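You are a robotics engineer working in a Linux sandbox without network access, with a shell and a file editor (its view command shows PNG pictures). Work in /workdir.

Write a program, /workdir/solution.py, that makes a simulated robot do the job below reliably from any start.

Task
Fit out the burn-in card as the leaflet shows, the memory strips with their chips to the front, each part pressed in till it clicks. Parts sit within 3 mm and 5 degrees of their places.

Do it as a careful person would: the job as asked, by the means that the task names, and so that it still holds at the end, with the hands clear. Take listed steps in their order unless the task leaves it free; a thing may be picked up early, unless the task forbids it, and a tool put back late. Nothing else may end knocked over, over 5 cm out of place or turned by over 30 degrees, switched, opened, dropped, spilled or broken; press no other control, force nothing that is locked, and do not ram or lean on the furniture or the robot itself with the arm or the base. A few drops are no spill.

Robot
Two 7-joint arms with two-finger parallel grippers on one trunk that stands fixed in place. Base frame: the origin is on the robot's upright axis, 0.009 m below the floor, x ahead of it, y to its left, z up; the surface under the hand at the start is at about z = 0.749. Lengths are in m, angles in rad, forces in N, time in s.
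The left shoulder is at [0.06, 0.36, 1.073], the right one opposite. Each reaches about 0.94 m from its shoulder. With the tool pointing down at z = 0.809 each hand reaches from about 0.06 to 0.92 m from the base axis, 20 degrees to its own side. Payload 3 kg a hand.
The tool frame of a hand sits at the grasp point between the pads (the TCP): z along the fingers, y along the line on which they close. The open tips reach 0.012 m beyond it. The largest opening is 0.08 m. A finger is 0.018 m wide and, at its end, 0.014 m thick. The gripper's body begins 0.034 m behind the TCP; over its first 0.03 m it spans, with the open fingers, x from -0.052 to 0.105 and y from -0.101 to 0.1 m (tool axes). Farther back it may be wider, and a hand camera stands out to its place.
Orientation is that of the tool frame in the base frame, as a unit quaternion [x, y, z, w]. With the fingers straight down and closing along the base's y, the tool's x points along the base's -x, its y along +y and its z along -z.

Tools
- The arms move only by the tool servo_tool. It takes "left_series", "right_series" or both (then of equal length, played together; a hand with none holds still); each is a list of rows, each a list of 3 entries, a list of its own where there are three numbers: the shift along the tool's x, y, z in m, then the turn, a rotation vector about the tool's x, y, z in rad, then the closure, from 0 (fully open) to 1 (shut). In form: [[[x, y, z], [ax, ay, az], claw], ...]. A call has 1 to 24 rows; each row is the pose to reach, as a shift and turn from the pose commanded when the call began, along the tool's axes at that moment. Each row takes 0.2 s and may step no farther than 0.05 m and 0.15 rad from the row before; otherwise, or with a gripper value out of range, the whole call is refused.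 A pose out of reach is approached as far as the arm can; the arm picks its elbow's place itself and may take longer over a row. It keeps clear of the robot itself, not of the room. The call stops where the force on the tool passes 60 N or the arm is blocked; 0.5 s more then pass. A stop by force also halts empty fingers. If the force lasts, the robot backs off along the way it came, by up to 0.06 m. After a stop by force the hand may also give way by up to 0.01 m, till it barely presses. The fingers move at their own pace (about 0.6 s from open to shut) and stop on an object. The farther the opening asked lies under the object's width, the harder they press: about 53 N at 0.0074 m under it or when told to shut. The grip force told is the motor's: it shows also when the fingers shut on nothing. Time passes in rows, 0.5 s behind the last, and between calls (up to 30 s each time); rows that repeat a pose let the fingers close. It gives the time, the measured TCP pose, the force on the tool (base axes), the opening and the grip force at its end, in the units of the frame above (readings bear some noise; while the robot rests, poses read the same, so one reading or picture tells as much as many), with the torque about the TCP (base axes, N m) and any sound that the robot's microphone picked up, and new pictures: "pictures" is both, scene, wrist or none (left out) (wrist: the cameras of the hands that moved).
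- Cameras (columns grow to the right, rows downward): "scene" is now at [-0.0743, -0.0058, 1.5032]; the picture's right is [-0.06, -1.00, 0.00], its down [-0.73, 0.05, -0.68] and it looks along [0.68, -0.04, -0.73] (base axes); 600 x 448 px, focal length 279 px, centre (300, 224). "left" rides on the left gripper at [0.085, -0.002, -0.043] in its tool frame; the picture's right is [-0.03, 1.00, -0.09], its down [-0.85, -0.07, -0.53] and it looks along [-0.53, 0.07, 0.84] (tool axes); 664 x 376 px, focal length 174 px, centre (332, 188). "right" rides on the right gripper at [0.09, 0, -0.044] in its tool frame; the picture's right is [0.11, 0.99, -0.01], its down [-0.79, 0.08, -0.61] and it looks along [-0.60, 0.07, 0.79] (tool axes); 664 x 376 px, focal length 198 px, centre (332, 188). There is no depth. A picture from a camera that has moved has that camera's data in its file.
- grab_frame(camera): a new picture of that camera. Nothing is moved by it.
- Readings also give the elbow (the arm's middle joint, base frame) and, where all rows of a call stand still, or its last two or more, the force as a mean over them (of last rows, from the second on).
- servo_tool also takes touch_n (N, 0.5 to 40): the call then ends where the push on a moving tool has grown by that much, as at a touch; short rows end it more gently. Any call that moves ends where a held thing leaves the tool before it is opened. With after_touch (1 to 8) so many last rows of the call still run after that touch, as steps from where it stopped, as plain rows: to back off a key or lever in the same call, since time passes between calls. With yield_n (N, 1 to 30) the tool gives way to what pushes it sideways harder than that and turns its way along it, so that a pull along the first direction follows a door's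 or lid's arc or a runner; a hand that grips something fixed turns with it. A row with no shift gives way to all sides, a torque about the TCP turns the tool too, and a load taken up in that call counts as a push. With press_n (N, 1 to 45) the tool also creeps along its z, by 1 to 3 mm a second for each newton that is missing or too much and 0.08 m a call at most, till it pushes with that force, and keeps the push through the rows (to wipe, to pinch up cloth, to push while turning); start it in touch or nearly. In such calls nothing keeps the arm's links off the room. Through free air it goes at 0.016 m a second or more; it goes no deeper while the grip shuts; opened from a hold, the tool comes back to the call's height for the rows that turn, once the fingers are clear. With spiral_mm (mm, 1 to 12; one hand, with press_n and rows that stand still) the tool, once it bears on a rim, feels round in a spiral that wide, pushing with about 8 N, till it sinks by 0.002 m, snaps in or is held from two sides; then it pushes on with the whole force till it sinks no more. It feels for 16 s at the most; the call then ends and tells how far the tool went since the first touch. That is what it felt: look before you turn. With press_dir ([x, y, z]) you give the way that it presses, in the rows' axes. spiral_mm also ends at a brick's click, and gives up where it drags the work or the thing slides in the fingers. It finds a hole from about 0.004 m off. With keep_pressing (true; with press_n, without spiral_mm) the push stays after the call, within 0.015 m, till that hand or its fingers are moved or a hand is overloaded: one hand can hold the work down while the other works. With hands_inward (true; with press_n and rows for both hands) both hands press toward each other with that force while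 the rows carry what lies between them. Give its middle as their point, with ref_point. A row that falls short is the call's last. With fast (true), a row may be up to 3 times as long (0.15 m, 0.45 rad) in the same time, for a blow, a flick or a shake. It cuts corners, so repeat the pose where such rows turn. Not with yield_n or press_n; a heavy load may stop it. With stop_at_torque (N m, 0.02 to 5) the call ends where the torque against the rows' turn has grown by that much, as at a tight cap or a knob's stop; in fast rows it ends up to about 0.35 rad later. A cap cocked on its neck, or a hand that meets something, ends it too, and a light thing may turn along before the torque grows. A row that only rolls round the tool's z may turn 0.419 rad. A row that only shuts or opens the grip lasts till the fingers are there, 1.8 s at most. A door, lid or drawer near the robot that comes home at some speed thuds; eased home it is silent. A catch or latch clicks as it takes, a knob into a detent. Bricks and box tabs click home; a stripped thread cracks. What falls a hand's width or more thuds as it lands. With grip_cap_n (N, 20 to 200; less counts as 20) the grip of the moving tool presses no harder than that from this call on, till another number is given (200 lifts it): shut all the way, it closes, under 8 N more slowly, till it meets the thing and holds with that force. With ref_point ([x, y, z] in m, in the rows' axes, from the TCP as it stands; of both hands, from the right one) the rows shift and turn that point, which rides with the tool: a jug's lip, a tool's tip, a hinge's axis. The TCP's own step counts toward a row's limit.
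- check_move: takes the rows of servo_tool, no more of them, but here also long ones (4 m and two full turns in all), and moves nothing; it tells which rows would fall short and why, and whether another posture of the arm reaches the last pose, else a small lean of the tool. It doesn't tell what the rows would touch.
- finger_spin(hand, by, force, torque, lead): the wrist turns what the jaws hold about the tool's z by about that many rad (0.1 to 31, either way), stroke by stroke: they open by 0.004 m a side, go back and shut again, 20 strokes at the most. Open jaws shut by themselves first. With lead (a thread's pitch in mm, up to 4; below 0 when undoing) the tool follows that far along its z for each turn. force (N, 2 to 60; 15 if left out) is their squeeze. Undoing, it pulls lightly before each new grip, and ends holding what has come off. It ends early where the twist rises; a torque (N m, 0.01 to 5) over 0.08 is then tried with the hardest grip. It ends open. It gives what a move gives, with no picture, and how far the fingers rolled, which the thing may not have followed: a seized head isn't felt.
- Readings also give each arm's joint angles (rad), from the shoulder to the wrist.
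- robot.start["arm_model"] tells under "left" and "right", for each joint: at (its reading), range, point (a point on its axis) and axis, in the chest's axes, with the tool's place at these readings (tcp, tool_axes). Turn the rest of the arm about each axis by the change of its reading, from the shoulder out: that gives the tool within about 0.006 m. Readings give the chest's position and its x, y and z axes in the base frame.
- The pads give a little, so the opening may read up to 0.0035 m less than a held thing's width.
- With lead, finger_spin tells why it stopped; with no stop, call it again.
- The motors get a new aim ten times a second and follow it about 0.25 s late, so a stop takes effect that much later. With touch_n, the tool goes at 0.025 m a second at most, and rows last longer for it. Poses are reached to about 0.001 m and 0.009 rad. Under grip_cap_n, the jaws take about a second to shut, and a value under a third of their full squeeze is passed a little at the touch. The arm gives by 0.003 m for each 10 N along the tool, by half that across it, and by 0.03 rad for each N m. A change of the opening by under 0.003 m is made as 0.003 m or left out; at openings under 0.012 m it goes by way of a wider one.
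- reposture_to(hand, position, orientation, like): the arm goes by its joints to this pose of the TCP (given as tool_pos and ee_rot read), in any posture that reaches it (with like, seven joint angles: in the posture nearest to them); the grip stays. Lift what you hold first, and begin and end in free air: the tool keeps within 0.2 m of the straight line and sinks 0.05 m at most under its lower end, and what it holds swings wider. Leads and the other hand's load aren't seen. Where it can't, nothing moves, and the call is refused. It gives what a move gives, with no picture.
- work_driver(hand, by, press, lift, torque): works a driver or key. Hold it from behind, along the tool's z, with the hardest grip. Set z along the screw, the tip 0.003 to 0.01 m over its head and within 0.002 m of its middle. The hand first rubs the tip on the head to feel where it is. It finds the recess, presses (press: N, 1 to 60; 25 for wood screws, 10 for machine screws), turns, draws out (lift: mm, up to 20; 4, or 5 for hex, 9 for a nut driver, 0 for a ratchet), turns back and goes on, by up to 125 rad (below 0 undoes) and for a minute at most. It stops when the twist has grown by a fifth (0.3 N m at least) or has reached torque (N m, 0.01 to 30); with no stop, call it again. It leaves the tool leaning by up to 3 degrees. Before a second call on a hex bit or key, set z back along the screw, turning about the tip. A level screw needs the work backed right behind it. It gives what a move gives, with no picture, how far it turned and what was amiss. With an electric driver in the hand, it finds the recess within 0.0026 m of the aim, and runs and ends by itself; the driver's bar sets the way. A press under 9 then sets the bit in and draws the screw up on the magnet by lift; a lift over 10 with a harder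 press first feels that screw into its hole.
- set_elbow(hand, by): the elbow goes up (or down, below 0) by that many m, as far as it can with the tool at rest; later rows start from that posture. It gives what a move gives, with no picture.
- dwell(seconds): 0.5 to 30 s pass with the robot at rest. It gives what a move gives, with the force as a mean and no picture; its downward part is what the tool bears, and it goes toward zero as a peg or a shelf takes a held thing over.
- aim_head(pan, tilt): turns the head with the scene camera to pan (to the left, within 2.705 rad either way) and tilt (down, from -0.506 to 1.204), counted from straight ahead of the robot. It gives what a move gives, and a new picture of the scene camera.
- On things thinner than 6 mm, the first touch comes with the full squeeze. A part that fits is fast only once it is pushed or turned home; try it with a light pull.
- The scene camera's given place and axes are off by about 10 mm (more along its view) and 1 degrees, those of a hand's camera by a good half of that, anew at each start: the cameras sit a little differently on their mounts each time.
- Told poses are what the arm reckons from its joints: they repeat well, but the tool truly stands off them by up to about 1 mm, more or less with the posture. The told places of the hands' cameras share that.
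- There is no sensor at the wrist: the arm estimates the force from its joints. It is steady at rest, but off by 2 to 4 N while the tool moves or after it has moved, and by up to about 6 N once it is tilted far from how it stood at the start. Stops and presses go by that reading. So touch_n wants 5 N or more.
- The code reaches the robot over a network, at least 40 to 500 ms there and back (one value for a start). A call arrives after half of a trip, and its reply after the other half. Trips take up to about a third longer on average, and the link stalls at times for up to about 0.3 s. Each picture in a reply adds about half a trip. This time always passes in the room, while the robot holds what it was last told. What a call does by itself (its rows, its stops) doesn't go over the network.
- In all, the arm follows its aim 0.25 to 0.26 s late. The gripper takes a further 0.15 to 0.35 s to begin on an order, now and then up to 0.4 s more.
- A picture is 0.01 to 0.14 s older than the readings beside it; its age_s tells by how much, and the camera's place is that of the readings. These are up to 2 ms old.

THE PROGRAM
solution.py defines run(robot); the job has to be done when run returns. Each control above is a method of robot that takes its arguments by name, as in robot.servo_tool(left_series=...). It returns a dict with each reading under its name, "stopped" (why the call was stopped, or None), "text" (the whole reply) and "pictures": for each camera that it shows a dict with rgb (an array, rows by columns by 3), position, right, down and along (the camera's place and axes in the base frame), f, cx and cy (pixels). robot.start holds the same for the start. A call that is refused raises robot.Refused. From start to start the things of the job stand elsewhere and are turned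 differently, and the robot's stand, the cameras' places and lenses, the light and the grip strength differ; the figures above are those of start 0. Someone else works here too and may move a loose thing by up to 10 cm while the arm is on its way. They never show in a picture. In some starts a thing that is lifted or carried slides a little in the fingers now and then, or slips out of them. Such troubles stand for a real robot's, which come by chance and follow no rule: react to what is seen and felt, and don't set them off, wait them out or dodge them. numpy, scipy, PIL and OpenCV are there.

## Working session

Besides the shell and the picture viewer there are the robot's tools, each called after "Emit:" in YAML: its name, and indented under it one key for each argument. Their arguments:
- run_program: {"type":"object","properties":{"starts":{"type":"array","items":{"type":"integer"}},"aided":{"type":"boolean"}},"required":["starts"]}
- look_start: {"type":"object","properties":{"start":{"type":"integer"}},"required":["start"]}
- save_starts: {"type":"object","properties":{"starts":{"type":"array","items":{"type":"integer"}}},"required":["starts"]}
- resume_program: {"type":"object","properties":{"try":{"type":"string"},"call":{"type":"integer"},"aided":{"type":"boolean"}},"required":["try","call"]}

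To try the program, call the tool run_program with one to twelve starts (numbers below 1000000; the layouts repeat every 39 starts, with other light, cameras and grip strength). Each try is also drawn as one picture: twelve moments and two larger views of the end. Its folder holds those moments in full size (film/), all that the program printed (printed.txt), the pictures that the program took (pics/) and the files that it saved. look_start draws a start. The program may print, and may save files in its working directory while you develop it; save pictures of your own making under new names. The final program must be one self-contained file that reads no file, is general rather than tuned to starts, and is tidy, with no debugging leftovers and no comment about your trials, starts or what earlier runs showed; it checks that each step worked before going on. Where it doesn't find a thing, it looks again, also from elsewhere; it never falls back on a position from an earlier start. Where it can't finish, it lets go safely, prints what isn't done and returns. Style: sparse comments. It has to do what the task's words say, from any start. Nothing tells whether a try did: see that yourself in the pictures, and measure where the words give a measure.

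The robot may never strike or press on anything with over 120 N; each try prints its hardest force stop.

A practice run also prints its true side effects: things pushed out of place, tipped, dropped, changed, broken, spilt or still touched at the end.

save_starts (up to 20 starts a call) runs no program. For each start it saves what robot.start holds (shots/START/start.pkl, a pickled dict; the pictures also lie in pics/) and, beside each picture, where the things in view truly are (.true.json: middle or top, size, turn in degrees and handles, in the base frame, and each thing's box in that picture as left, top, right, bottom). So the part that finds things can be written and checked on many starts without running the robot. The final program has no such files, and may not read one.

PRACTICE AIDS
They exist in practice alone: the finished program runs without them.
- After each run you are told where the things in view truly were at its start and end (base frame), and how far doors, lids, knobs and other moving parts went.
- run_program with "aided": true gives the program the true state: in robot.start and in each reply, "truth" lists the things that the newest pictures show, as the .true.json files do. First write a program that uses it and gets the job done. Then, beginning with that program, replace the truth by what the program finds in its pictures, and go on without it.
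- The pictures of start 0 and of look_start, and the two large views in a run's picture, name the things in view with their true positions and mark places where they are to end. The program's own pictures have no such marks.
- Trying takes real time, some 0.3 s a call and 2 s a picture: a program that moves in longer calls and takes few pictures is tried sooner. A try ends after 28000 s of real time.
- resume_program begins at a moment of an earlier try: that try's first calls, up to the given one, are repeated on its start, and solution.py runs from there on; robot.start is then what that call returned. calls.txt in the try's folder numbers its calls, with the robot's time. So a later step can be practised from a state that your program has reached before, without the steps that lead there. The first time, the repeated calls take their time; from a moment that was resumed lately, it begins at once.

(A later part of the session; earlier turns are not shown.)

View /workdir/v/a.png

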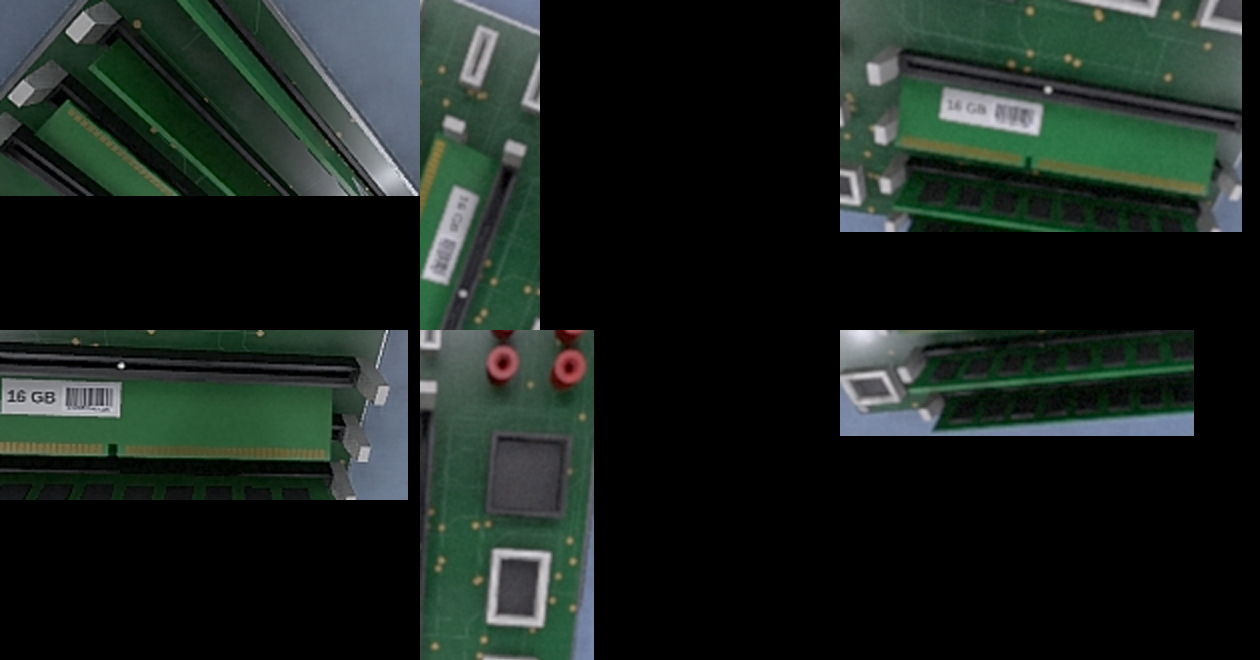

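```bash
cd /workdir && wc -l src/* && cat src/60_job*
```

```text
   194 src/10_geometry.py
    84 src/20_models.py
   112 src/30_camera.py
    75 src/35_card.py
    79 src/38_room.py
   386 src/40_parts.py
   274 src/45_bench.py
   285 src/50_arm.py
   750 src/60_job.py
  2239 total


# ---------------------------------------------------------------- the job

# The hand's twist, tilt and distance for each calibration picture.
CALIBRATION_VIEWS = np.array([(-130, 25, 195), (-130, -15, 215), (-45, -25, 215), (-45, 5, 330), (-45, 20, 150),
                              (40, -22, 215), (40, 22, 150), (130, 35, 300), (130, 35, 160), (130, 5, 195)])
# Spots to survey, and offsets at which to feel for a socket, in the card's frame.
SURVEY = np.array([(230, -320), (40, -320), (60, -190), (240, -190), (420, -160), (400, 110), (230, -30), (230, 130),
                   (60, 130), (-110, 130), (-290, 90), (-280, -110), (-110, -190), (-170, -320)])
SEARCH = [(0, 0), (0, -1.2), (0, 1.2), (1.2, 0), (-1.2, 0), (0, 0)]
# What it costs a plan to change hands, to lay the part down on the way, and to drag it first.
HANDOVER, DETOUR, DRAG = 3, 11, 17
CARD_SHIFT = 35
ATTEMPTS = 12
ATTEMPTS = 9  #D
DEGENERATE_FITS = ValueError, IndexError, cv2.error

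Way = namedtuple('Way', 'cost arm part grip width rough pull', defaults=(False, None))


class Job:
    def __init__(self, robot):
        self.robot, self.reply, self.clicked, self.card_lost = robot, robot.start, False, False
        self.bench, self.random = Bench(), np.random.default_rng(0)
        self.arms = [Arm(self, 'right', -1), Arm(self, 'left', 1)]
        self.overview, self.survey_shots, self.hints = [], [], {kind: [] for kind in BODY}
        self.failed, self.vain_searches = [], 0
        self.kind = self.mouth = self.places = self.card_home = self.rest_force = None

    def note(self, reply):
        self.reply = reply
        self.clicked |= self.rest_force is not None and 'snap' in str(reply.get('heard'))
        if reply.get('heard'): log('  heard', reply.get('heard'))  #D
        for arm in self.arms:
            if arm.load and arm.is_empty:
                arm.load = None
                if not (arm.other.load or self.clicked):
                    self.places = None
                    self.hints[self.kind] += [(arm.pose @ inv(arm.grip))[:3, 3]] * 2
                    log('  lost at', arm.pose[:3, 3].round())  #D
                    arm.aim = arm.pose
                    arm.other.aim = arm.other.pose
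                    raise Trouble('it slipped out of the fingers')
        return reply

    @property
    def shape(self):
        return self.bench.shape(self.kind)

    @property
    def seats(self):
        return self.bench.seats(self.kind, self.mouth)

    @property
    def station(self):
        """The spot on the mat in front of the card over which the hands meet."""
        return apply(self.bench.card, np.array([0, -185, -BOARD * self.bench.scale]))

    def nearest_arm(self, place):
        return min(self.arms, key=lambda arm: norm(place - arm.shoulder))

    # ------------------------------------------------------------ looking

    def look_down(self):
        """Takes pictures from above everything and finds the card roughly."""
        for reach in (0, 70, -70):
            self.overview = []
            for arm in self.arms:
                for y in (400, 60):
                    arm.travel(frame([550 - y / 6 + reach, y * arm.side, 1070], tool(180, 8)))
                    self.overview += arm.shoot_pair(60)
            level = frame([650, 0, self.bench.card[2, 3]])
            spotted = [spot_card(shot, level, 330) for shot in self.overview[2::4]]
            card, _, likeness = max(spotted, key=lambda found: found[2])
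            log('card like', round(likeness, 2))  #D
            if likeness > .3:
                return card
        raise Trouble("the card isn't in sight")

    def set_up(self):
        """Finds the card and calibrates both hand cameras on it."""
        bench = self.bench
        bench.card, bench.scale, bench.cloud = self.look_down(), .97, np.zeros((0, 3))
        bench.see(self.overview)
        for arm in self.arms:
            middle, shots = heading(bench.card[:3, 3] - arm.shoulder) + 180 - 45 * arm.side, []
            for twist, tilt, distance in CALIBRATION_VIEWS + self.random.uniform(-3, 3, CALIBRATION_VIEWS.shape):
                changes = np.array(list(itertools.product((1, .8), range(-30, 31, 10), (0, 40))))
                poses = np.array([viewpoint(bench.card[:3, 3], middle - arm.side * twist * share, tilt + lean,
                                            distance + more) for share, lean, more in changes])
                poses = poses[np.argsort(abs(changes - [1, 0, 0]) @ [60, 1, .5] + 15 * arm.strain(poses))]
                free = bench.wide.depth(apply(poses, np.vstack(hand_points(80)))).max(1) < -10
                if any(map(arm.visit, poses[free & (arm.strain(poses) < .9)][:8:2])):
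                    shots.append(arm.shoot())
            if len(shots) < 7:
                raise Trouble("the card can't be seen from enough sides")
            first = arm is self.arms[0]
            card, scale, share = calibrate(shots, bench.card, bench.scale, 4 if first else .1)
            log('cal', arm.name, len(shots), card[:3, 3], round(scale, 4), round(share, 2), arm.camera.error)  #D
            if share < .4:
                raise Trouble("the card's sockets can't be made out")
            if first:
                bench.card, bench.table, self.card_home = card, card[2, 3] - BOARD * scale, card[:3, 3]
            bench.scale = scale
            front = apply(card, np.array([(x, y, -BOARD) for x in range(-200, 201, 20) for y in range(-220, -99, 20)]))
            arm.camera.mat = np.median(np.vstack([sample(shot.rgb, shot.project(front)[None])[0, shot.sees(front)]
                                                  for shot in shots]), 0)
            arm.offset, arm.aim = arm.offset + (bench.card - card)[:3, 3], shifted(arm.aim, (bench.card - card)[:3, 3])

    def track_card(self, shots):
        """Updates the card's pose; tells whether it was found near where it was."""
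        bench = self.bench
        shape, reaches = Shape(bench.card_solids(), spacing=2.5), (8, 6, 4, 3, 2, 2, 1.5, 1.2)
        start = frame([*bench.card[:2, 3], bench.table + BOARD * bench.scale], bench.card[:3, :3])
        fits = [fit_edges(shots, shape, start, FLAT, reaches=reaches[skip:]) for skip in (0, 2, 4)]
        if all(share < .29 for _, share in fits):
            for shift in itertools.product(range(-30, 31, 6), range(-30, 31, 6), [0]):
                card, share = fit_edges(shots, shape, shifted(start, shift), FLAT, reaches=reaches)
                fits.append((card, share - .08))
        card, share = max(fits, key=lambda fit: fit[1])
        log('  track', difference(card, bench.card)[[0, 1, 2, 5]], np.round([s for _, s in fits[:3]] + [share], 2))  #D
        keep('track', shots, bench.card, card, list(bench.fitted))  #D
        self.card_lost = share < .29
        if not self.card_lost:
            bench.card = card
        return not self.card_lost

    def find_card_again(self):
        bench = self.bench
        bench.card = self.look_down()
        bench.chart()
        if not self.track_card(self.nearest_arm(bench.card[:3, 3]).look(bench.card[:3, 3], 220, 3)):
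            raise Trouble("the card's sockets can't be made out")
        self.places = None

    def survey(self):
        """Maps the bench around the card."""
        bench, shots = self.bench, []
        for spot in SURVEY + self.random.uniform(-40, 40, SURVEY.shape) if self.survey_shots else SURVEY[2:-1]:
            place = apply(bench.card, np.r_[spot, -BOARD])
            shots += self.arms[int(spot[0] < 0)].look(place, 235, 1)
        for shot in self.overview:
            shot.correct(shot.camera.error)
        bench.cloud = np.zeros((0, 3))
        bench.see(self.overview)
        bench.cloud = bench.cloud[bench.cloud[:, 2] > bench.table + 60]
        self.survey_shots, self.places = shots, {}
        for place in self.likely_places('holder')[:2]:
            holder, share = locate_holder(self.shots_of(place), bench.shape('holder'), place, bench.table)
            log('holder', holder[:3, 3], round(share, 2), len(shots))  #D
            if share > .33:
                bench.stands['holder'] = holder
                break
        bench.see(shots)
        keep('survey', shots, bench.cloud, bench.card, bench.stands, list(bench.fitted))  #D

    def likely_places(self, kind):
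        bench = self.bench
        known = placed(bench.card_solids(), bench.card)
        places = likely_places(self.survey_shots[::2], kind, apply(bench.card, np.array([50, 0, -BOARD])), 500, known)
        return [place for place in places[:20] if bench.near.depth(place) < 55 and self.shots_of(place)]

    def shots_of(self, place):
        pairs = [pair for pair in zip(self.survey_shots[::2], self.survey_shots[1::2])
                 if pair[0].sees(place[None])[0] and self.bench.in_sight(place, pair[0].eye[None])[0]]
        return sum(sorted(pairs, key=lambda pair: norm(pair[0].eye - place))[:3], ())

    def leads(self):
        """The places at which to look for the part, the likeliest first."""
        bench, kind = self.bench, self.kind
        if self.card_lost:
            self.find_card_again()
        if self.places is None:
            self.survey()
        if kind not in self.places:
            places = self.likely_places(kind)[:6]
            if kind == 'sink':
                places += filter(self.shots_of, bench.lumps())
            if kind != 'strip':
                scene = Shape(bench.known(), spacing=4)
                fits = [locate(self.shots_of(place), self.shape, place, bench.table, scene) for place in places]
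                log('leads', [(T[:2, 3].round().tolist(), round(float(share), 2)) for T, share in fits])  #D
                places = [np.r_[T[:2, 3], max(apply(T, self.shape.corners)[:, 2].min(), bench.table + 5)]
                          for T, share in sorted(fits, key=lambda fit: -fit[1]) if share > .3]
            self.places[kind] = [tuple(place) for place in places[:5]]
        self.places[kind][:0] = [(x, y, 5 + bench.exact.depth(np.array([x, y, 0]))) for x, y, _ in self.hints[kind]]
        self.hints[kind] = []
        return self.places[kind]

    def defer(self, lead):
        self.places[self.kind].sort(key=lambda other: other == lead)

    def sightings(self, leads):
        """Looks closely at the leads; yields each with the poses of the parts found there."""
        bench, kind = self.bench, self.kind
        for lead in list(leads):
            place = np.array(lead)
            shots = self.nearest_arm(place).look(place + (20 if kind == 'strip' else 5) * Z, 150, 3)
            if len(shots) < 4:
                continue
            if bench.is_on_card(frame(place + 20 * Z)) and not self.track_card(shots[::2]):
                raise Trouble('the card was moved')
            bench.see(shots)
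            keep('look', shots, kind, place, bench.table, bench.known())  #D
            poses = self.strips(shots, place) if kind == 'strip' else self.loose_part(shots, place)
            if poses:
                yield lead, poses
            else:
                self.places[kind].remove(lead)

    def loose_part(self, shots, place, racked=()):
        """The part's pose in a list, which is empty if it doesn't fit the shots or another kind fits them better."""
        bench, scene = self.bench, Shape(self.bench.known(racked), spacing=4)
        T, share = locate(shots, self.shape, place, bench.table, scene)
        log('  locate', T[:3, 3], round(share, 2), off(self, T))  #D
        if share < max(.5 - .03 * self.vain_searches, .42) or bench.is_fitted(T):
            return []
        for kind in BODY.keys() - {self.kind, 'strip'} if share < .7 and self.kind != 'strip' else ():
            rival, rival_share = locate(shots, bench.shape(kind), place, bench.table, scene)
            if rival_share > share and norm((rival - T)[:3, 3]) < 18:
                log('  rather', kind, round(rival_share, 2))  #D
                return []
        return [T]

    def strips(self, shots, place):
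        """The poses of the strips near the place, in their rack or astray."""
        bench, upright = self.bench, self.upright_strips(shots, place)
        racked = list(filter(bench.is_racked, upright))
        for stray in self.loose_part(shots, place, racked) if len(racked + bench.fitted) < len(RACK_SLOTS) else ():
            return [stray] + [T for T in upright if norm((apply(inv(stray) @ T, 15 * Z) - 15 * Z)[1:]) > 6]
        return upright

    def upright_strips(self, shots, place, aside=45):
        """Also finds the rack in which they stand."""
        bench = self.bench
        strips = [T for T in standing_strips(shots, place, bench.table, bench.scale) if not bench.is_fitted(T)]
        if not strips:
            return []
        middle, across = np.mean(strips, 0)[:3, 3], .75 * strips[0][:3, 1]
        arm = self.nearest_arm(middle)
        if norm((middle - place)[:2]) > aside and (nearer := arm.look(middle + 5 * Z, 150, 3)):
            return self.upright_strips(nearer, middle, 2 * aside)
        shots = [arm.shoot() for _ in arm.views(middle, 150, (Z + across, Z - across))] + shots[2::2]
        keep('strips', shots, strips)  #D
        fits = refine_strips(shots, self.shape, strips, bench.table + RACKED * bench.scale)
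        for (T, share), S in zip(fits, strips): log('  strip', difference(inv(S) @ T, np.eye(4)).round(1), round(share, 2), off(self, T))  #D
        rack, share = locate_rack(shots, bench.shape('rack'), [T for T, _ in fits], bench.table, bench.scale)
        log('  rack', rack[:2, 3], round(share, 2))  #D
        if share > .42:
            bench.stands['rack'] = rack
        return [T for T, share in fits if share > (.25 if bench.is_racked(T) else .4)]

    # ------------------------------------------------------------ planning

    def pose_costs(self, poses, gap):
        """For each arm, the costs of bringing its hand to the poses."""
        path = np.array([poses, shifted(poses, 50 * Z), poses @ frame(-45 * Z)])
        strains = {arm: arm.strain(path).max(0) for arm in self.arms}
        costs = np.full(len(poses), np.inf)
        k = np.flatnonzero((np.minimum(*strains.values()) < 1) & (poses[:, 2, 2] < -.55))
        costs[k] = self.bench.crowding(poses[k], gap)
        return {arm: np.where(strain < 1, costs + 2 * strain ** 2, np.inf) for arm, strain in strains.items()}

    def seat_costs(self, grips, gaps):
        """For each arm, the costs of pressing the part in with the grips, either way round."""
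        costs = [[self.pose_costs(seat @ grips, gap) for gap in gaps] for seat in self.seats]
        return {arm: np.max([[cost[arm] for cost in row] for row in costs], 1) for arm in self.arms}

    def weigh_seating(self, limit=5.5):
        """Works out for each arm what each grip would cost at the socket, and the grips to take a part over with."""
< truncated lines 283-473 >
...ion + 120 * Z, tool(-90 * arm.side, 70))
        middle = inv(arm.grip)[:3, 3] * [1, 1, 0]
        eye = apply(holding, np.array([115, 0, 70] if self.kind == 'strip' else [78, 0, 56]))
        view = viewpoint(eye, 90 * arm.side, 60, 0)
        outside = shifted(view, [0, 120 * viewer.side, 30])
        for roll in (-30, 45, 120, 190):
            pose = holding @ frame(R=turn(Z * roll * arm.side)) @ frame(-middle)
            if shots:
                arm.play(arm.line(arm.aim, pose) + [pose])
            else:
                viewer.park()
                arm.play(arm.route(pose))
                viewer.jaws = 80
                viewer.play(viewer.route(outside) + viewer.line(outside, view) + [view])
            shots.append(viewer.shoot_other())
        viewer.go(outside)
        keep('held', shots, self.kind, inv(arm.grip))  #D
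        T, share = locate_held(shots, self.shape, inv(arm.grip) @ BOTH_WAYS[:2 if self.kind == 'strip' else 1], .5, 48)
        log('  held', arm.name, difference(T, inv(arm.grip)).round(1), round(share, 2), off(self, arm.pose @ T))  #D
        if share < .4:
            raise Trouble("it can't be made out in the fingers")
        arm.grip = inv(T)

    def hand_over(self, giver):
        """Has the other hand look at the part and take it over if it can; gives the arm that then holds it."""
        taker, shots = giver.other, []
        T, planned = self.meeting(giver)
        giver.travel(T @ giver.grip)
        taker.jaws, views = 50, taker.approach(T @ planned)
        taker.travel(views[0], together=True)
        for view in views:
            taker.go(view)
            shots.append(taker.shoot_other())
        keep('offer', shots, self.kind, inv(giver.grip))  #D
        slid, turned = (locate_held(shots, self.shape, [inv(giver.grip)], .01, play) for play in (0, 48))
        T, share = turned if turned[1] > slid[1] + .2 else slid
        log('  offer', giver.name, difference(T, inv(giver.grip)).round(1), round(share, 2), off(self, giver.pose @ T))  #D
        if share < .45:
            taker.go(views[0])
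            self.inspect(giver)
            return giver
        giver.grip, T = centred(inv(T)), giver.pose @ T
        offer = self.taker_for(giver, lambda grip: norm(difference(grip, planned)[3:]) < 22, -.9)
        if not offer:
            taker.go(views[0])
            return giver
        _, width, grip = offer
        log('  taker', round(_, 1), 'w', round(width), grip[:3, 3], grip[:3, 2])  #D
        taker.jaws = width + SLACK
        taker.go(T @ grip @ frame(-35 * Z))
        taker.go(T @ grip @ frame(-18 * Z), 9)
        if taker.feel(taker.aim[:3, 2] * 18, 3) > 1.5:
            taker.go(T @ grip @ frame(-45 * Z), 8)
            raise Trouble('the hands are in the way of each other')
        taker.close_on(self.shape, T, width)
        if taker.gap > width + .6:  # it has closed on the giver's fingers
            taker.let_go()
            return giver
        giver.let_go()
        return taker

    def put_down(self, arm):
        """Lays the part on a free spot that both hands reach."""
        bench, shape = self.bench, arm.load
        spots = self.station + list(itertools.product(range(-80, 21, 20), range(-160, 161, 20), [0]))
        room = cv2.distanceTransform((bench.near.heights < bench.table).astype(np.uint8), cv2.DIST_L2, 3) * AREA[2]
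        spot = spots[np.argmax(np.minimum(room[bench.near.cells(spots)], 85) - norm(spots - self.station, axis=1) / 10)]
        turns = np.array([tool(azimuth, tilt) for azimuth in range(0, 360, 30) for tilt in range(-30, 51, 2)])
        parts = frame(spot, turns @ arm.grip[:3, :3].T)
        parts = shifted(parts, np.outer(bench.table - apply(parts, shape.corners)[..., 2].min(1), Z))
        poses = parts @ arm.grip
        tips = apply(poses, hand_points(round(arm.gap))[0])[..., 2].min(1)
        costs = self.pose_costs(shifted(poses, np.outer(np.maximum(bench.table - tips, 0), Z)), arm.gap + SLACK)[arm]
        costs += [norm(difference(levelled(shape, T), T)) / 3 for T in parts]
        arm.travel(shifted(poses[costs.argmin()], 25 * Z))
        arm.feel(-30 * Z, 1.5)
        arm.let_go()
        self.hints[self.kind].append(spot)

    def hover(self, arm, way):
        """Brings the part close over its socket, looking where the card now is; tells whether it got there."""
        plunge, shots, self.rest_force = PLUNGE[self.kind] * self.bench.scale, [], None
        arm.travel(shifted(self.seats[way] @ arm.grip, (plunge + 50) * Z))
        for height in (12, 5):
            shots.append(arm.shoot())
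            if not self.track_card(shots):
                raise Trouble('the card was moved')
            goal = shifted(self.seats[way] @ arm.grip, (plunge + height) * Z)
            drop = (goal - arm.aim)[:3, 3] * Z
            if norm(difference(shifted(arm.aim, drop), goal)) > 1.5:
                arm.go(shifted(goal, -drop), 12)
            if arm.feel(drop, 4) > 2:
                arm.go(shifted(arm.aim, 20 * Z), 5)
                return False
        return True

    def insert(self, arm, way):
        """Feels the part into its socket and presses it; tells whether it may be let go there."""
        home, plunge, rim = self.seats[way] @ arm.grip, PLUNGE[self.kind] * self.bench.scale, 0
        self.clicked, self.rest_force = False, arm.read('ft_force')
        # A strip's slot has a wide, tight funnel: it wants a push, not a search.
        for k, offset in enumerate(SEARCH[:1] if self.kind == 'strip' else SEARCH):
            if k:
                arm.go(shifted(arm.aim, 4 * Z))
            arm.go(shifted(home, self.bench.card[:3, :3] @ [*offset, max(plunge, rim - 1) + 4]), 4)
            arm.feel((home - arm.aim)[2, 3] * Z, 1)
            log('  touch', offset, difference(arm.pose, home).round(1), arm.read('ft_force') - self.rest_force, off(self, arm.pose @ inv(arm.grip)))  #D
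            height = (arm.pose - home)[2, 3]
            entered, rim = self.clicked or height < max(plunge - 1.6, rim - 2.8), max(rim, height)
            if entered or height > plunge + 7:
                break
        if height < plunge + 7:
            self.press(arm, home, np.inf if entered else max(plunge + .3, height - 2.5))
            log('  pressed', self.clicked, difference(arm.pose, home).round(1))  #D
        return self.clicked or (entered and self.kind != 'strip') or arm.feel(25 * Z, 2, 12) > 15

    def press(self, arm, home, rim):
        """Pushes straight down, harder step by step till it clicks, but only gently while it is higher than the rim."""
        for force in (12, 20, 28, 36, 43, 48, 50):
            height = (arm.pose - home)[2, 3]
            if self.clicked or height < -2.5 or (force > 20 and height > rim):
                break
            missing = force * Z - (arm.read('ft_force') - self.rest_force)
            outward = unit((arm.aim[:3, 3] - arm.shoulder) * [1, 1, 0])
            goal = shifted(arm.aim, -missing * [.12, .12, .5] - .1 * missing[2] * outward)
            stopped = arm.play(arm.line(arm.aim, goal, 1.5) + [goal] * 2)
            log('   push', (arm.pose - arm.aim)[:3, 3].round(1), (arm.read('ft_force') - self.rest_force).round(), round((arm.pose - home)[2, 3], 1))  #D
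            if stopped:
                break
        arm.play(arm.line(arm.aim, frame(arm.pose[:3, 3], arm.aim[:3, :3]), 4))

    def press_with_fingertips(self, arm):
        poses = self.seats[0] @ frame((self.shape.corners[:, 2].max() + 12) * Z, np.array([tool(90), tool(-90)]))
        home = poses[arm.strain(poses).argmin()]
        arm.travel(shifted(home, 25 * Z))
        arm.set_jaws(0, grip_cap_n=20)
        self.rest_force = arm.read('ft_force')
        arm.feel(-26 * Z, 1.5)
        log('  fingertips', (arm.pose - home)[2, 3])  #D
        if (arm.pose - home)[2, 3] < PLUNGE[self.kind]:
            self.press(arm, home, PLUNGE[self.kind] - 1)
        arm.go(shifted(home, 25 * Z), 8)

    def seat(self, arm):
        """Brings the held part into its socket, by way of the other hand if need be, and presses it home."""
        balked = 0
        for _ in range(6):
            _, awkward = hold_costs([arm.grip], np.array(BODY[self.kind]) * self.bench.scale / 2)
            costs = self.seat_costs(shifted(arm.grip, .7 * Z)[None], [arm.gap + SLACK - 2])[arm][:, 0] + awkward
            log('  seat cost', costs)  #D
            way = next((k for k in np.argsort(costs) if costs[k] < 10 and arm.reaches(self.seats[k] @ arm.grip)), None)
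            if way is None or arm.holds_by_rim:
                arm = self.hand_over(arm)
                continue
            if self.hover(arm, way) and self.insert(arm, way):
                arm.let_go()
                return arm
            balked += 1
            if balked == 3:
                self.hints[self.kind].append(self.seats[0][:3, 3])
                break
            self.inspect(arm)
        raise Trouble("it doesn't go into its socket")

    def make_room(self):
        """Draws the card a little forward if a hand could hardly get at its hindmost slot."""
        bench = self.bench
        self.leads()
        self.weigh_seating()
        if any(takers and takers[0][0] < 4 for takers in self.takers.values()):
            return
        hands, angles = self.seats[0] @ frame(9 * Z, np.array([tool(0), tool(180)])), np.arange(-90, 91, 10)
        goals = self.card_home - CARD_SHIFT * turn(np.outer(angles, Z)) @ bench.card[:3, 1]
        pulls = (goals - bench.card[:3, 3]) * [1, 1, 0]
        costs = [np.min([*self.pose_costs(shifted(hands, pull), SLACK).values()], initial=6) + bench.cover(pull) / 20
                 for pull in pulls]
        pull = pulls[np.argmin(costs + abs(angles) / 60)]
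        log('  room', np.round(costs, 1), pull)  #D
        if norm(pull) > 10:
            self.pull_card(pull)
            raise Trouble('the card had to be drawn forward first')

    def pull_card(self, pull):
        """Slides the card over the mat by one of its sockets."""
        bench, width = self.bench, 25 * self.bench.scale
        poses = bench.card @ frame(np.r_[-26, -52, 0] * bench.scale + 14 * Z, np.array([tool(0), tool(180)]))
        costs = [self.pose_costs(shifted(poses, share * pull), width + SLACK) for share in (0, 1)]
        ways = sorted(itertools.product(self.arms, (0, 1)), key=lambda way: sum(cost[way[0]][way[1]] for cost in costs))
        for arm, pose in ((arm, poses[k]) for arm, k in ways if costs[0][arm][k] < np.inf and arm.reaches(poses[k])):
            arm.jaws, self.card_lost = width + SLACK, True
            arm.travel(shifted(pose, 30 * Z))
            if arm.feel(-30 * Z, 3) < 2:
                arm.set_jaws(0, grip_cap_n=20)
                log('  card held', arm.name, arm.gap, arm.read('ft_force'))  #D
                if abs(arm.gap - width) < 4:
                    arm.feel(pull, 2, 30)
                log('  card pulled', (arm.pose - pose)[:3, 3], arm.read('ft_force'))  #D
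            return arm.let_go()

    def will_be_barred(self, T):
        """Tells whether the fitted strips would leave hardly a way to the part at T."""
        bench = self.bench
        bench.chart([apply(T, self.shape.corners)], 5, [apply(bench.seats(kind, mouth)[0], bench.shape(kind).corners)
                                                        for kind, mouths in STEPS[:2] for mouth in mouths])
        ways = self.rough_ways(T)
        bench.chart()
        log('  barred?', len(ways))  #D
        return len(ways) < 60

    def bring_forward(self):
        """Lays in the open any part of the kind that is on the card, or behind it where it couldn't be got at later."""
        bench, hinted = self.bench, len(self.hints[self.kind])
        leads = [lead for k, lead in enumerate(self.leads())
                 if k < hinted or (abs(apply(inv(bench.card), np.array(lead)) - [0, 130, 0]) < [190, 50, 50]).all()]
        self.weigh_seating(0)
        for lead, (T,) in self.sightings(leads):
            if (bench.is_on_card(T) or self.will_be_barred(T)) and self.pick(lead, [T]):
                self.free_hands()

    def fit(self):
        """One go at fetching a part and fitting it."""
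        bench, self.clicked, self.rest_force = self.bench, False, None
        leads = self.leads()
        self.weigh_seating()
        if not any(self.takers.values()):
            self.places = None
            raise Trouble('no hand gets at its socket')
        arm = next(filter(None, itertools.starmap(self.pick, self.sightings(leads))), None)
        if not arm:
            self.places, self.vain_searches = None, self.vain_searches + 1
            raise Trouble("it wasn't found where a hand can take it")
        arm = self.seat(arm)
        keep('seated', [arm.shoot()], self.kind, self.seats[0])  #D
        if not self.clicked:
            self.press_with_fingertips(arm)
        if not self.clicked:
            self.hints[self.kind].append(self.seats[0][:3, 3])
            raise Trouble("it doesn't click in")
        bench.fitted.append((self.kind, inv(bench.card) @ self.seats[0]))
        bench.chart()
        self.failed, self.vain_searches = [], 0
        log('  fitted', off(self, self.seats[0]))  #D

    def free_hands(self):
        for arm in self.arms:
            if arm.load and arm.is_empty:
                arm.load = self.places = None
        for arm in self.arms:
            if arm.load and arm.other.load:
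                arm.let_go()
            elif arm.load:
                self.put_down(arm)

    def stand_clear(self):
        for arm in self.arms:
            arm.park()

    def persist(self, step, attempts):
        for _ in range(attempts):
            log(self.kind, self.mouth, 't', self.reply['time_s'])  #D
            try:
                self.free_hands()
                step()
                return True
            except (Trouble, self.robot.Refused, *DEGENERATE_FITS) as trouble:
                log('TROUBLE', trouble)  #D
                if not isinstance(trouble, Trouble): log('CRASH', traceback.format_exc()[-900:])  #D
                #F print(f'Setback with the {self.kind}: {trouble}.')
        return False


def run(robot):
    job = Job(robot)
    sockets = [(kind, mouth) for kind, mouths in STEPS for mouth in mouths]
    job.kind, job.mouth = sockets[0]
    if job.persist(job.set_up, 3):
        job.persist(job.make_room, 3)
        for job.kind, (job.mouth, *_) in STEPS[1:]:
            job.persist(job.bring_forward, 5)
        for job.kind, job.mouth in sockets:
            if job.kind in SKIP: continue  #D
            if not job.persist(job.fit, ATTEMPTS):
                job.failed, FAILS[:] = [], FAILS + [1]  #D
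                if len(FAILS) < 2: continue  #D
                break
    left = [kind for kind, _ in sockets[len(job.bench.fitted):]]
    job.persist(job.stand_clear, 3)
    #F print(f'Not fitted: {", ".join(left)}.' if left else 'All parts have clicked in.')
```

```bash
cd /workdir && sed -n 280,478p src/60_job.py
```

```text
            takers.sort(key=lambda taker: taker[0])

    def pick_costs(self, poses, width):
        """For each arm, the costs of gripping in the poses; one like an earlier attempt costs more."""
        raised = shifted(poses, .8 * Z)
        extra = 6 * (1 + poses[:, 2, 2]) + self.bench.tightness(raised, width + SLACK)
        for failed in self.failed:
            likeness = abs(poses[:, :3, 1] @ failed[:3, 1]) * (poses[:, :3, 2] @ failed[:3, 2])
            extra = extra + 3 * likeness ** 8 * np.exp(-norm((poses - failed)[:, :3, 3], axis=1) / 15)
        return [(arm, costs + extra) for arm, costs in self.pose_costs(raised, width + SLACK).items()]

    def handing_costs(self, giver, grips, width):
        takers = self.takers[giver.other]
        costs, choices = best_takers(grips, width, takers, .8)
        axes = facing(grips[:, :3, 2], np.array([takers[k][2][:3, 2] for k in choices]), giver.side)
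        return HANDOVER + costs + np.minimum(giver.strain(frame(self.station + 70 * Z, axes) @ grips), 1.5) ** 2

    def ways_to_pick(self, T):
        """The ways to pick up the part at T, with the cost of what has to follow."""
        ways = []
        for (width, grips, weak, _), seating in zip(grips_of(self.kind, self.bench.scale), self.seating):
            for arm, costs in self.pick_costs(T @ grips, width):
                costs = costs + weak
                k = np.flatnonzero(costs < min(costs) + 6)
                onward = np.minimum(seating[arm][k], DETOUR)
                if len(k) and self.takers[arm.other] and min(costs[k] + onward) > min(costs) + HANDOVER:
                    onward = np.minimum(onward, self.handing_costs(arm, grips[k], width))
                ways += [Way(cost, arm, T, grip, width) for cost, grip in zip(costs[k] + onward, grips[k])]
        if all(way.cost > DETOUR + 2 for way in ways):
            ways += self.rough_ways(T) + (self.righting_ways(T) if self.kind == 'strip' else [])
        if all(way.cost > DRAG for way in ways) and self.bench.would_slide(self.shape, T):
            ways += self.dragging_ways(T)
        return [way for way in ways if way.cost < 40]

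    def rough_ways(self, T):
        ways = []
        for width, poses in rough_grips(self.shape, T):
            for arm, costs in self.pick_costs(poses, width):
                pads = apply(inv(T) @ poses, 7 * Z[None])[:, 0]
                aside = norm(pads / [25 if self.kind == 'strip' else 6, 6, 6], axis=1)
                costs = costs + DETOUR + width / 12 + aside
                ways += [Way(cost, arm, T, grip, width, True) for cost, grip in zip(costs, inv(T) @ poses) if cost < 30]
        return ways

    def righting_ways(self, T):
        ways = []
        for width, poses in righting_grips(self.shape, T):
            extra = DETOUR + self.bench.crowding(poses, 2) + norm((poses - T)[:, :3, 3], axis=1) / 12
            for arm, costs in self.pick_costs(poses, width):
                ways += [Way(cost, arm, T, grip, width, True) for cost, grip in zip(costs + extra, inv(T) @ poses)]
        return ways

    def dragging_ways(self, T):
        (poses, aside), ways = touches(self.shape, T), []
        for arm, costs in self.pick_costs(poses, -SLACK) if len(poses) else ():
            costs = costs + DRAG + 3 * aside
            k = np.argsort(costs)[:120]
            for snag, pull in self.bench.ways_out(self.shape, T):
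                track = [shifted(poses[k], share * pull + .8 * Z) for share in (.35, .7, 1)]
                snag += self.random.uniform(0, len(self.failed))
                totals = costs[k] + snag + np.max([self.pose_costs(later, 0)[arm] for later in track], 0)
                ways += [Way(cost, arm, T, grip, 0, True, pull) for cost, grip in zip(totals, inv(T) @ poses[k])]
        return ways

    def taker_for(self, giver, suits, room):
        """The cost, width and grip with which the other hand can best take the part over, if there is one."""
        takers = [taker for taker in self.takers[giver.other] if suits(taker[2])]
        costs, choices = best_takers(giver.grip[None], giver.gap + 1, takers, room)
        return (costs[0], *takers[choices[0]][1:]) if costs[0] < np.inf else None

    def meeting(self, giver):
        """A low, free pose of the part for handing it over, and the other hand's grip on it."""
        taker, options = giver.other, []
        leans = np.array(list(itertools.product((-15, 0, 15), (-30, -15, 0, 15), (-30, 0, 30))))
        shifts = np.array(list(itertools.product((-35, 0, 25, 70), range(-120, 121, 60), (55, 70, 90, 125))))
        extra = np.add.outer(norm(shifts[:, :2], axis=1) / 400 + shifts[:, 2] / 50, norm(leans, axis=1) / 100).ravel()
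        offers = [self.taker_for(giver, lambda grip: grip[:3, 1] @ axis > .9, -.4) for axis in (X, Y, Z, -X, -Y, -Z)]
        for cost, _, grip in filter(None, offers):
            axes = facing(giver.grip[:3, 2], grip[:3, 2], giver.side)
            poses = frame(self.station + shifts[:, None], turn(leans) @ axes).reshape(-1, 4, 4)
            path = [poses @ grip, *taker.approach(poses @ grip)]
            strain = np.max([giver.strain(poses @ giver.grip), *map(taker.strain, path)], 0)
            options += [(strain[k] + extra[k] + cost / 3, poses[k], grip) for k in np.flatnonzero(strain < .9)]
        options.sort(key=lambda option: option[0])
        free = ((T, grip) for _, T, grip in options[:100] + options[100:2000:10]
                if self.bench.crowding(np.array([T @ giver.grip, T @ grip, *taker.approach(T @ grip)]), 50).max() < .3)
        for T, grip in itertools.islice(free, 0, 40, 4):
            if giver.reaches(T @ giver.grip) and taker.reaches(T @ grip):
                log('  meeting', (T[:3, 3] - self.station).round(), [o and round(float(o[0]), 1) for o in offers], grip[:3, 3], grip[:3, 2])  #D
                return T, grip
        log('  offers', [o and round(float(o[0]), 1) for o in offers], len(options))  #D
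        raise Trouble("it can't be fitted as it is held")

    # ------------------------------------------------------------ handling

    def pick(self, lead, poses):
        """Takes up one of the parts at the poses, if there is a way; gives the arm that holds it."""
        bench, shape = self.bench, self.shape
        solids, margin, ways = [apply(T, shape.corners) for T in poses], 12 if self.kind == 'strip' else 5, []
        for T, solid in zip(poses, solids):
            bench.chart(solids, margin, [other for other in solids if other is not solid])
            ways += self.ways_to_pick(T)
        ways.sort(key=lambda way: way.cost + 25 * bench.is_racked(way.part) + 10 * (way.pull is not None))
        bench.chart()
        way = next((way for way in ways[:5] + ways[5:100:5] if way.arm.reaches(way.part @ way.grip)), None)
        if not way:
            log('  no way', len(ways), ways[:1] and ways[0][0])  #D
            return None
        log('  pick', way.arm.name, round(way.cost, 1), 'rough' * way.rough, way.pull if way.pull is not None else '', 'w', round(way.width), 'tilt', round(norm(way.arm.coordinates(way.part @ way.grip)[3:6])), 'grip', way.grip[:3, 3], off(self, way.part))  #D
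        self.failed.append(way.part @ way.grip)
        if len(self.failed) > 2:
            self.defer(lead)
        if way.pull is not None:
            self.drag(way)
            raise Trouble('it had to be drawn into the open first')
        self.take(way)
        if len(poses) == 1:
            self.defer(lead)
        bench.cloud = bench.beside([apply(way.part, shape.corners)], margin)
        bench.chart()
        if way.rough and self.kind == 'strip' and way.arm.gap < 3:
            way.arm.set_jaws(0, grip_cap_n=200)
            way.arm.grip = centred(way.arm.grip, Y)
            self.inspect(way.arm)
        elif way.rough:
            raise Trouble('it has to be laid in the open first')
        return way.arm

    def come_near(self, way, gap):
        """Brings the hand close to the part and checks that it is still there; gives its pose and the shot."""
        way.arm.jaws = gap
        way.arm.travel(way.part @ way.grip @ frame(-45 * Z))
        shot = way.arm.shoot()
        seen, share = fit_edges([shot], self.shape, way.part, (1, 1, .3, .01, .01, 1), reaches=(3, 2, 1.5, 1.2))
        log('  confirm', difference(seen, way.part)[[0, 1, 2, 5]], round(share, 2))  #D
        keep('confirm', [shot], self.kind, way.part)  #D
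        if share < (.2 if self.kind == 'strip' else .3):
            raise Trouble('it was moved')
        return way.part if self.kind == 'strip' else seen, shot

    def drag(self, way):
        arm, (T, _) = way.arm, self.come_near(way, 0)
        self.hints[self.kind].append(T[:3, 3] + way.pull * .8)
        arm.go(shifted(T @ way.grip, 18 * Z), 10)
        if arm.feel(-24 * Z, 1.5) < 11:
            log('  drag', (arm.aim - T @ way.grip)[2, 3], arm.read('ft_force'))  #D
            arm.go(shifted(arm.aim, -3 * Z))
            arm.feel(way.pull, 2, 11)
            log('  dragged', (arm.pose - T @ way.grip)[:3, 3], arm.read('ft_force'))  #D
        arm.go(shifted(arm.aim, 30 * Z), 8)

    def take(self, way):
        """Grips the part and lifts it free of any stand."""
        arm, grip, width = way.arm, way.grip, way.width
        T, shot = self.come_near(way, width + SLACK)
        above, goal = arm.aim, T @ grip
        arm.go(goal @ frame(-45 * Z))
        grounded = self.bench.exact.depth(apply(goal, hand_points(round(width))[0])).max() > -1.6
        left = arm.feel(goal[:3, 2] * 30, 4)
        left = left + 15 if left else arm.feel(goal[:3, 2] * (15 + 3 * grounded), 1.5)
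        log('  down', grounded, round(left, 1), arm.read('ft_force'))  #D
        if left > (7 if grounded else 2.5):
            arm.go(above, 8)
            raise Trouble('something is in the way of the fingers')
        if grounded and left:  # the hand backs off after a touch
            arm.go(shifted(arm.aim, -min(left, 3) * Z))
        arm.close_on(self.shape, T, width, width if way.rough else 4)
        if T[2, 2] < .95 or self.bench.is_on_mat(self.shape, T):
            return arm.go(shifted(arm.aim, 22 * Z), 4)
        arm.wiggle_up()
        arm.go(above, 8)
        after = arm.shoot(); keep('lift', [shot, after], self.kind); log('  change', round(change(shot, after), 4))  #D
        if change(shot, after) > .02:  #D
        #F if change(shot, arm.shoot()) > .02:
            arm.go(shifted(goal, 18 * Z), 8)
            arm.feel(-18 * Z, 3)
            arm.let_go()
            raise Trouble('its holder came along with it')

    def inspect(self, arm):
        """Shows the part to the other hand's camera to learn how it sits in the fingers."""
        viewer, shots = arm.other, []
        holding = frame(self.station + 120 * Z, tool(-90 * arm.side, 70))
        middle = inv(arm.grip)[:3, 3] * [1, 1, 0]
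        eye = apply(holding, np.array([115, 0, 70] if self.kind == 'strip' else [78, 0, 56]))
        view = viewpoint(eye, 90 * arm.side, 60, 0)
        outside = shifted(view, [0, 120 * viewer.side, 30])
        for roll in (-30, 45, 120, 190):
            pose = holding @ frame(R=turn(Z * roll * arm.side)) @ frame(-middle)
            if shots:
                arm.play(arm.line(arm.aim, pose) + [pose])
            else:
                viewer.park()
                arm.play(arm.route(pose))
                viewer.jaws = 80
                viewer.play(viewer.route(outside) + viewer.line(outside, view) + [view])
            shots.append(viewer.shoot_other())
        viewer.go(outside)
        keep('held', shots, self.kind, inv(arm.grip))  #D
```

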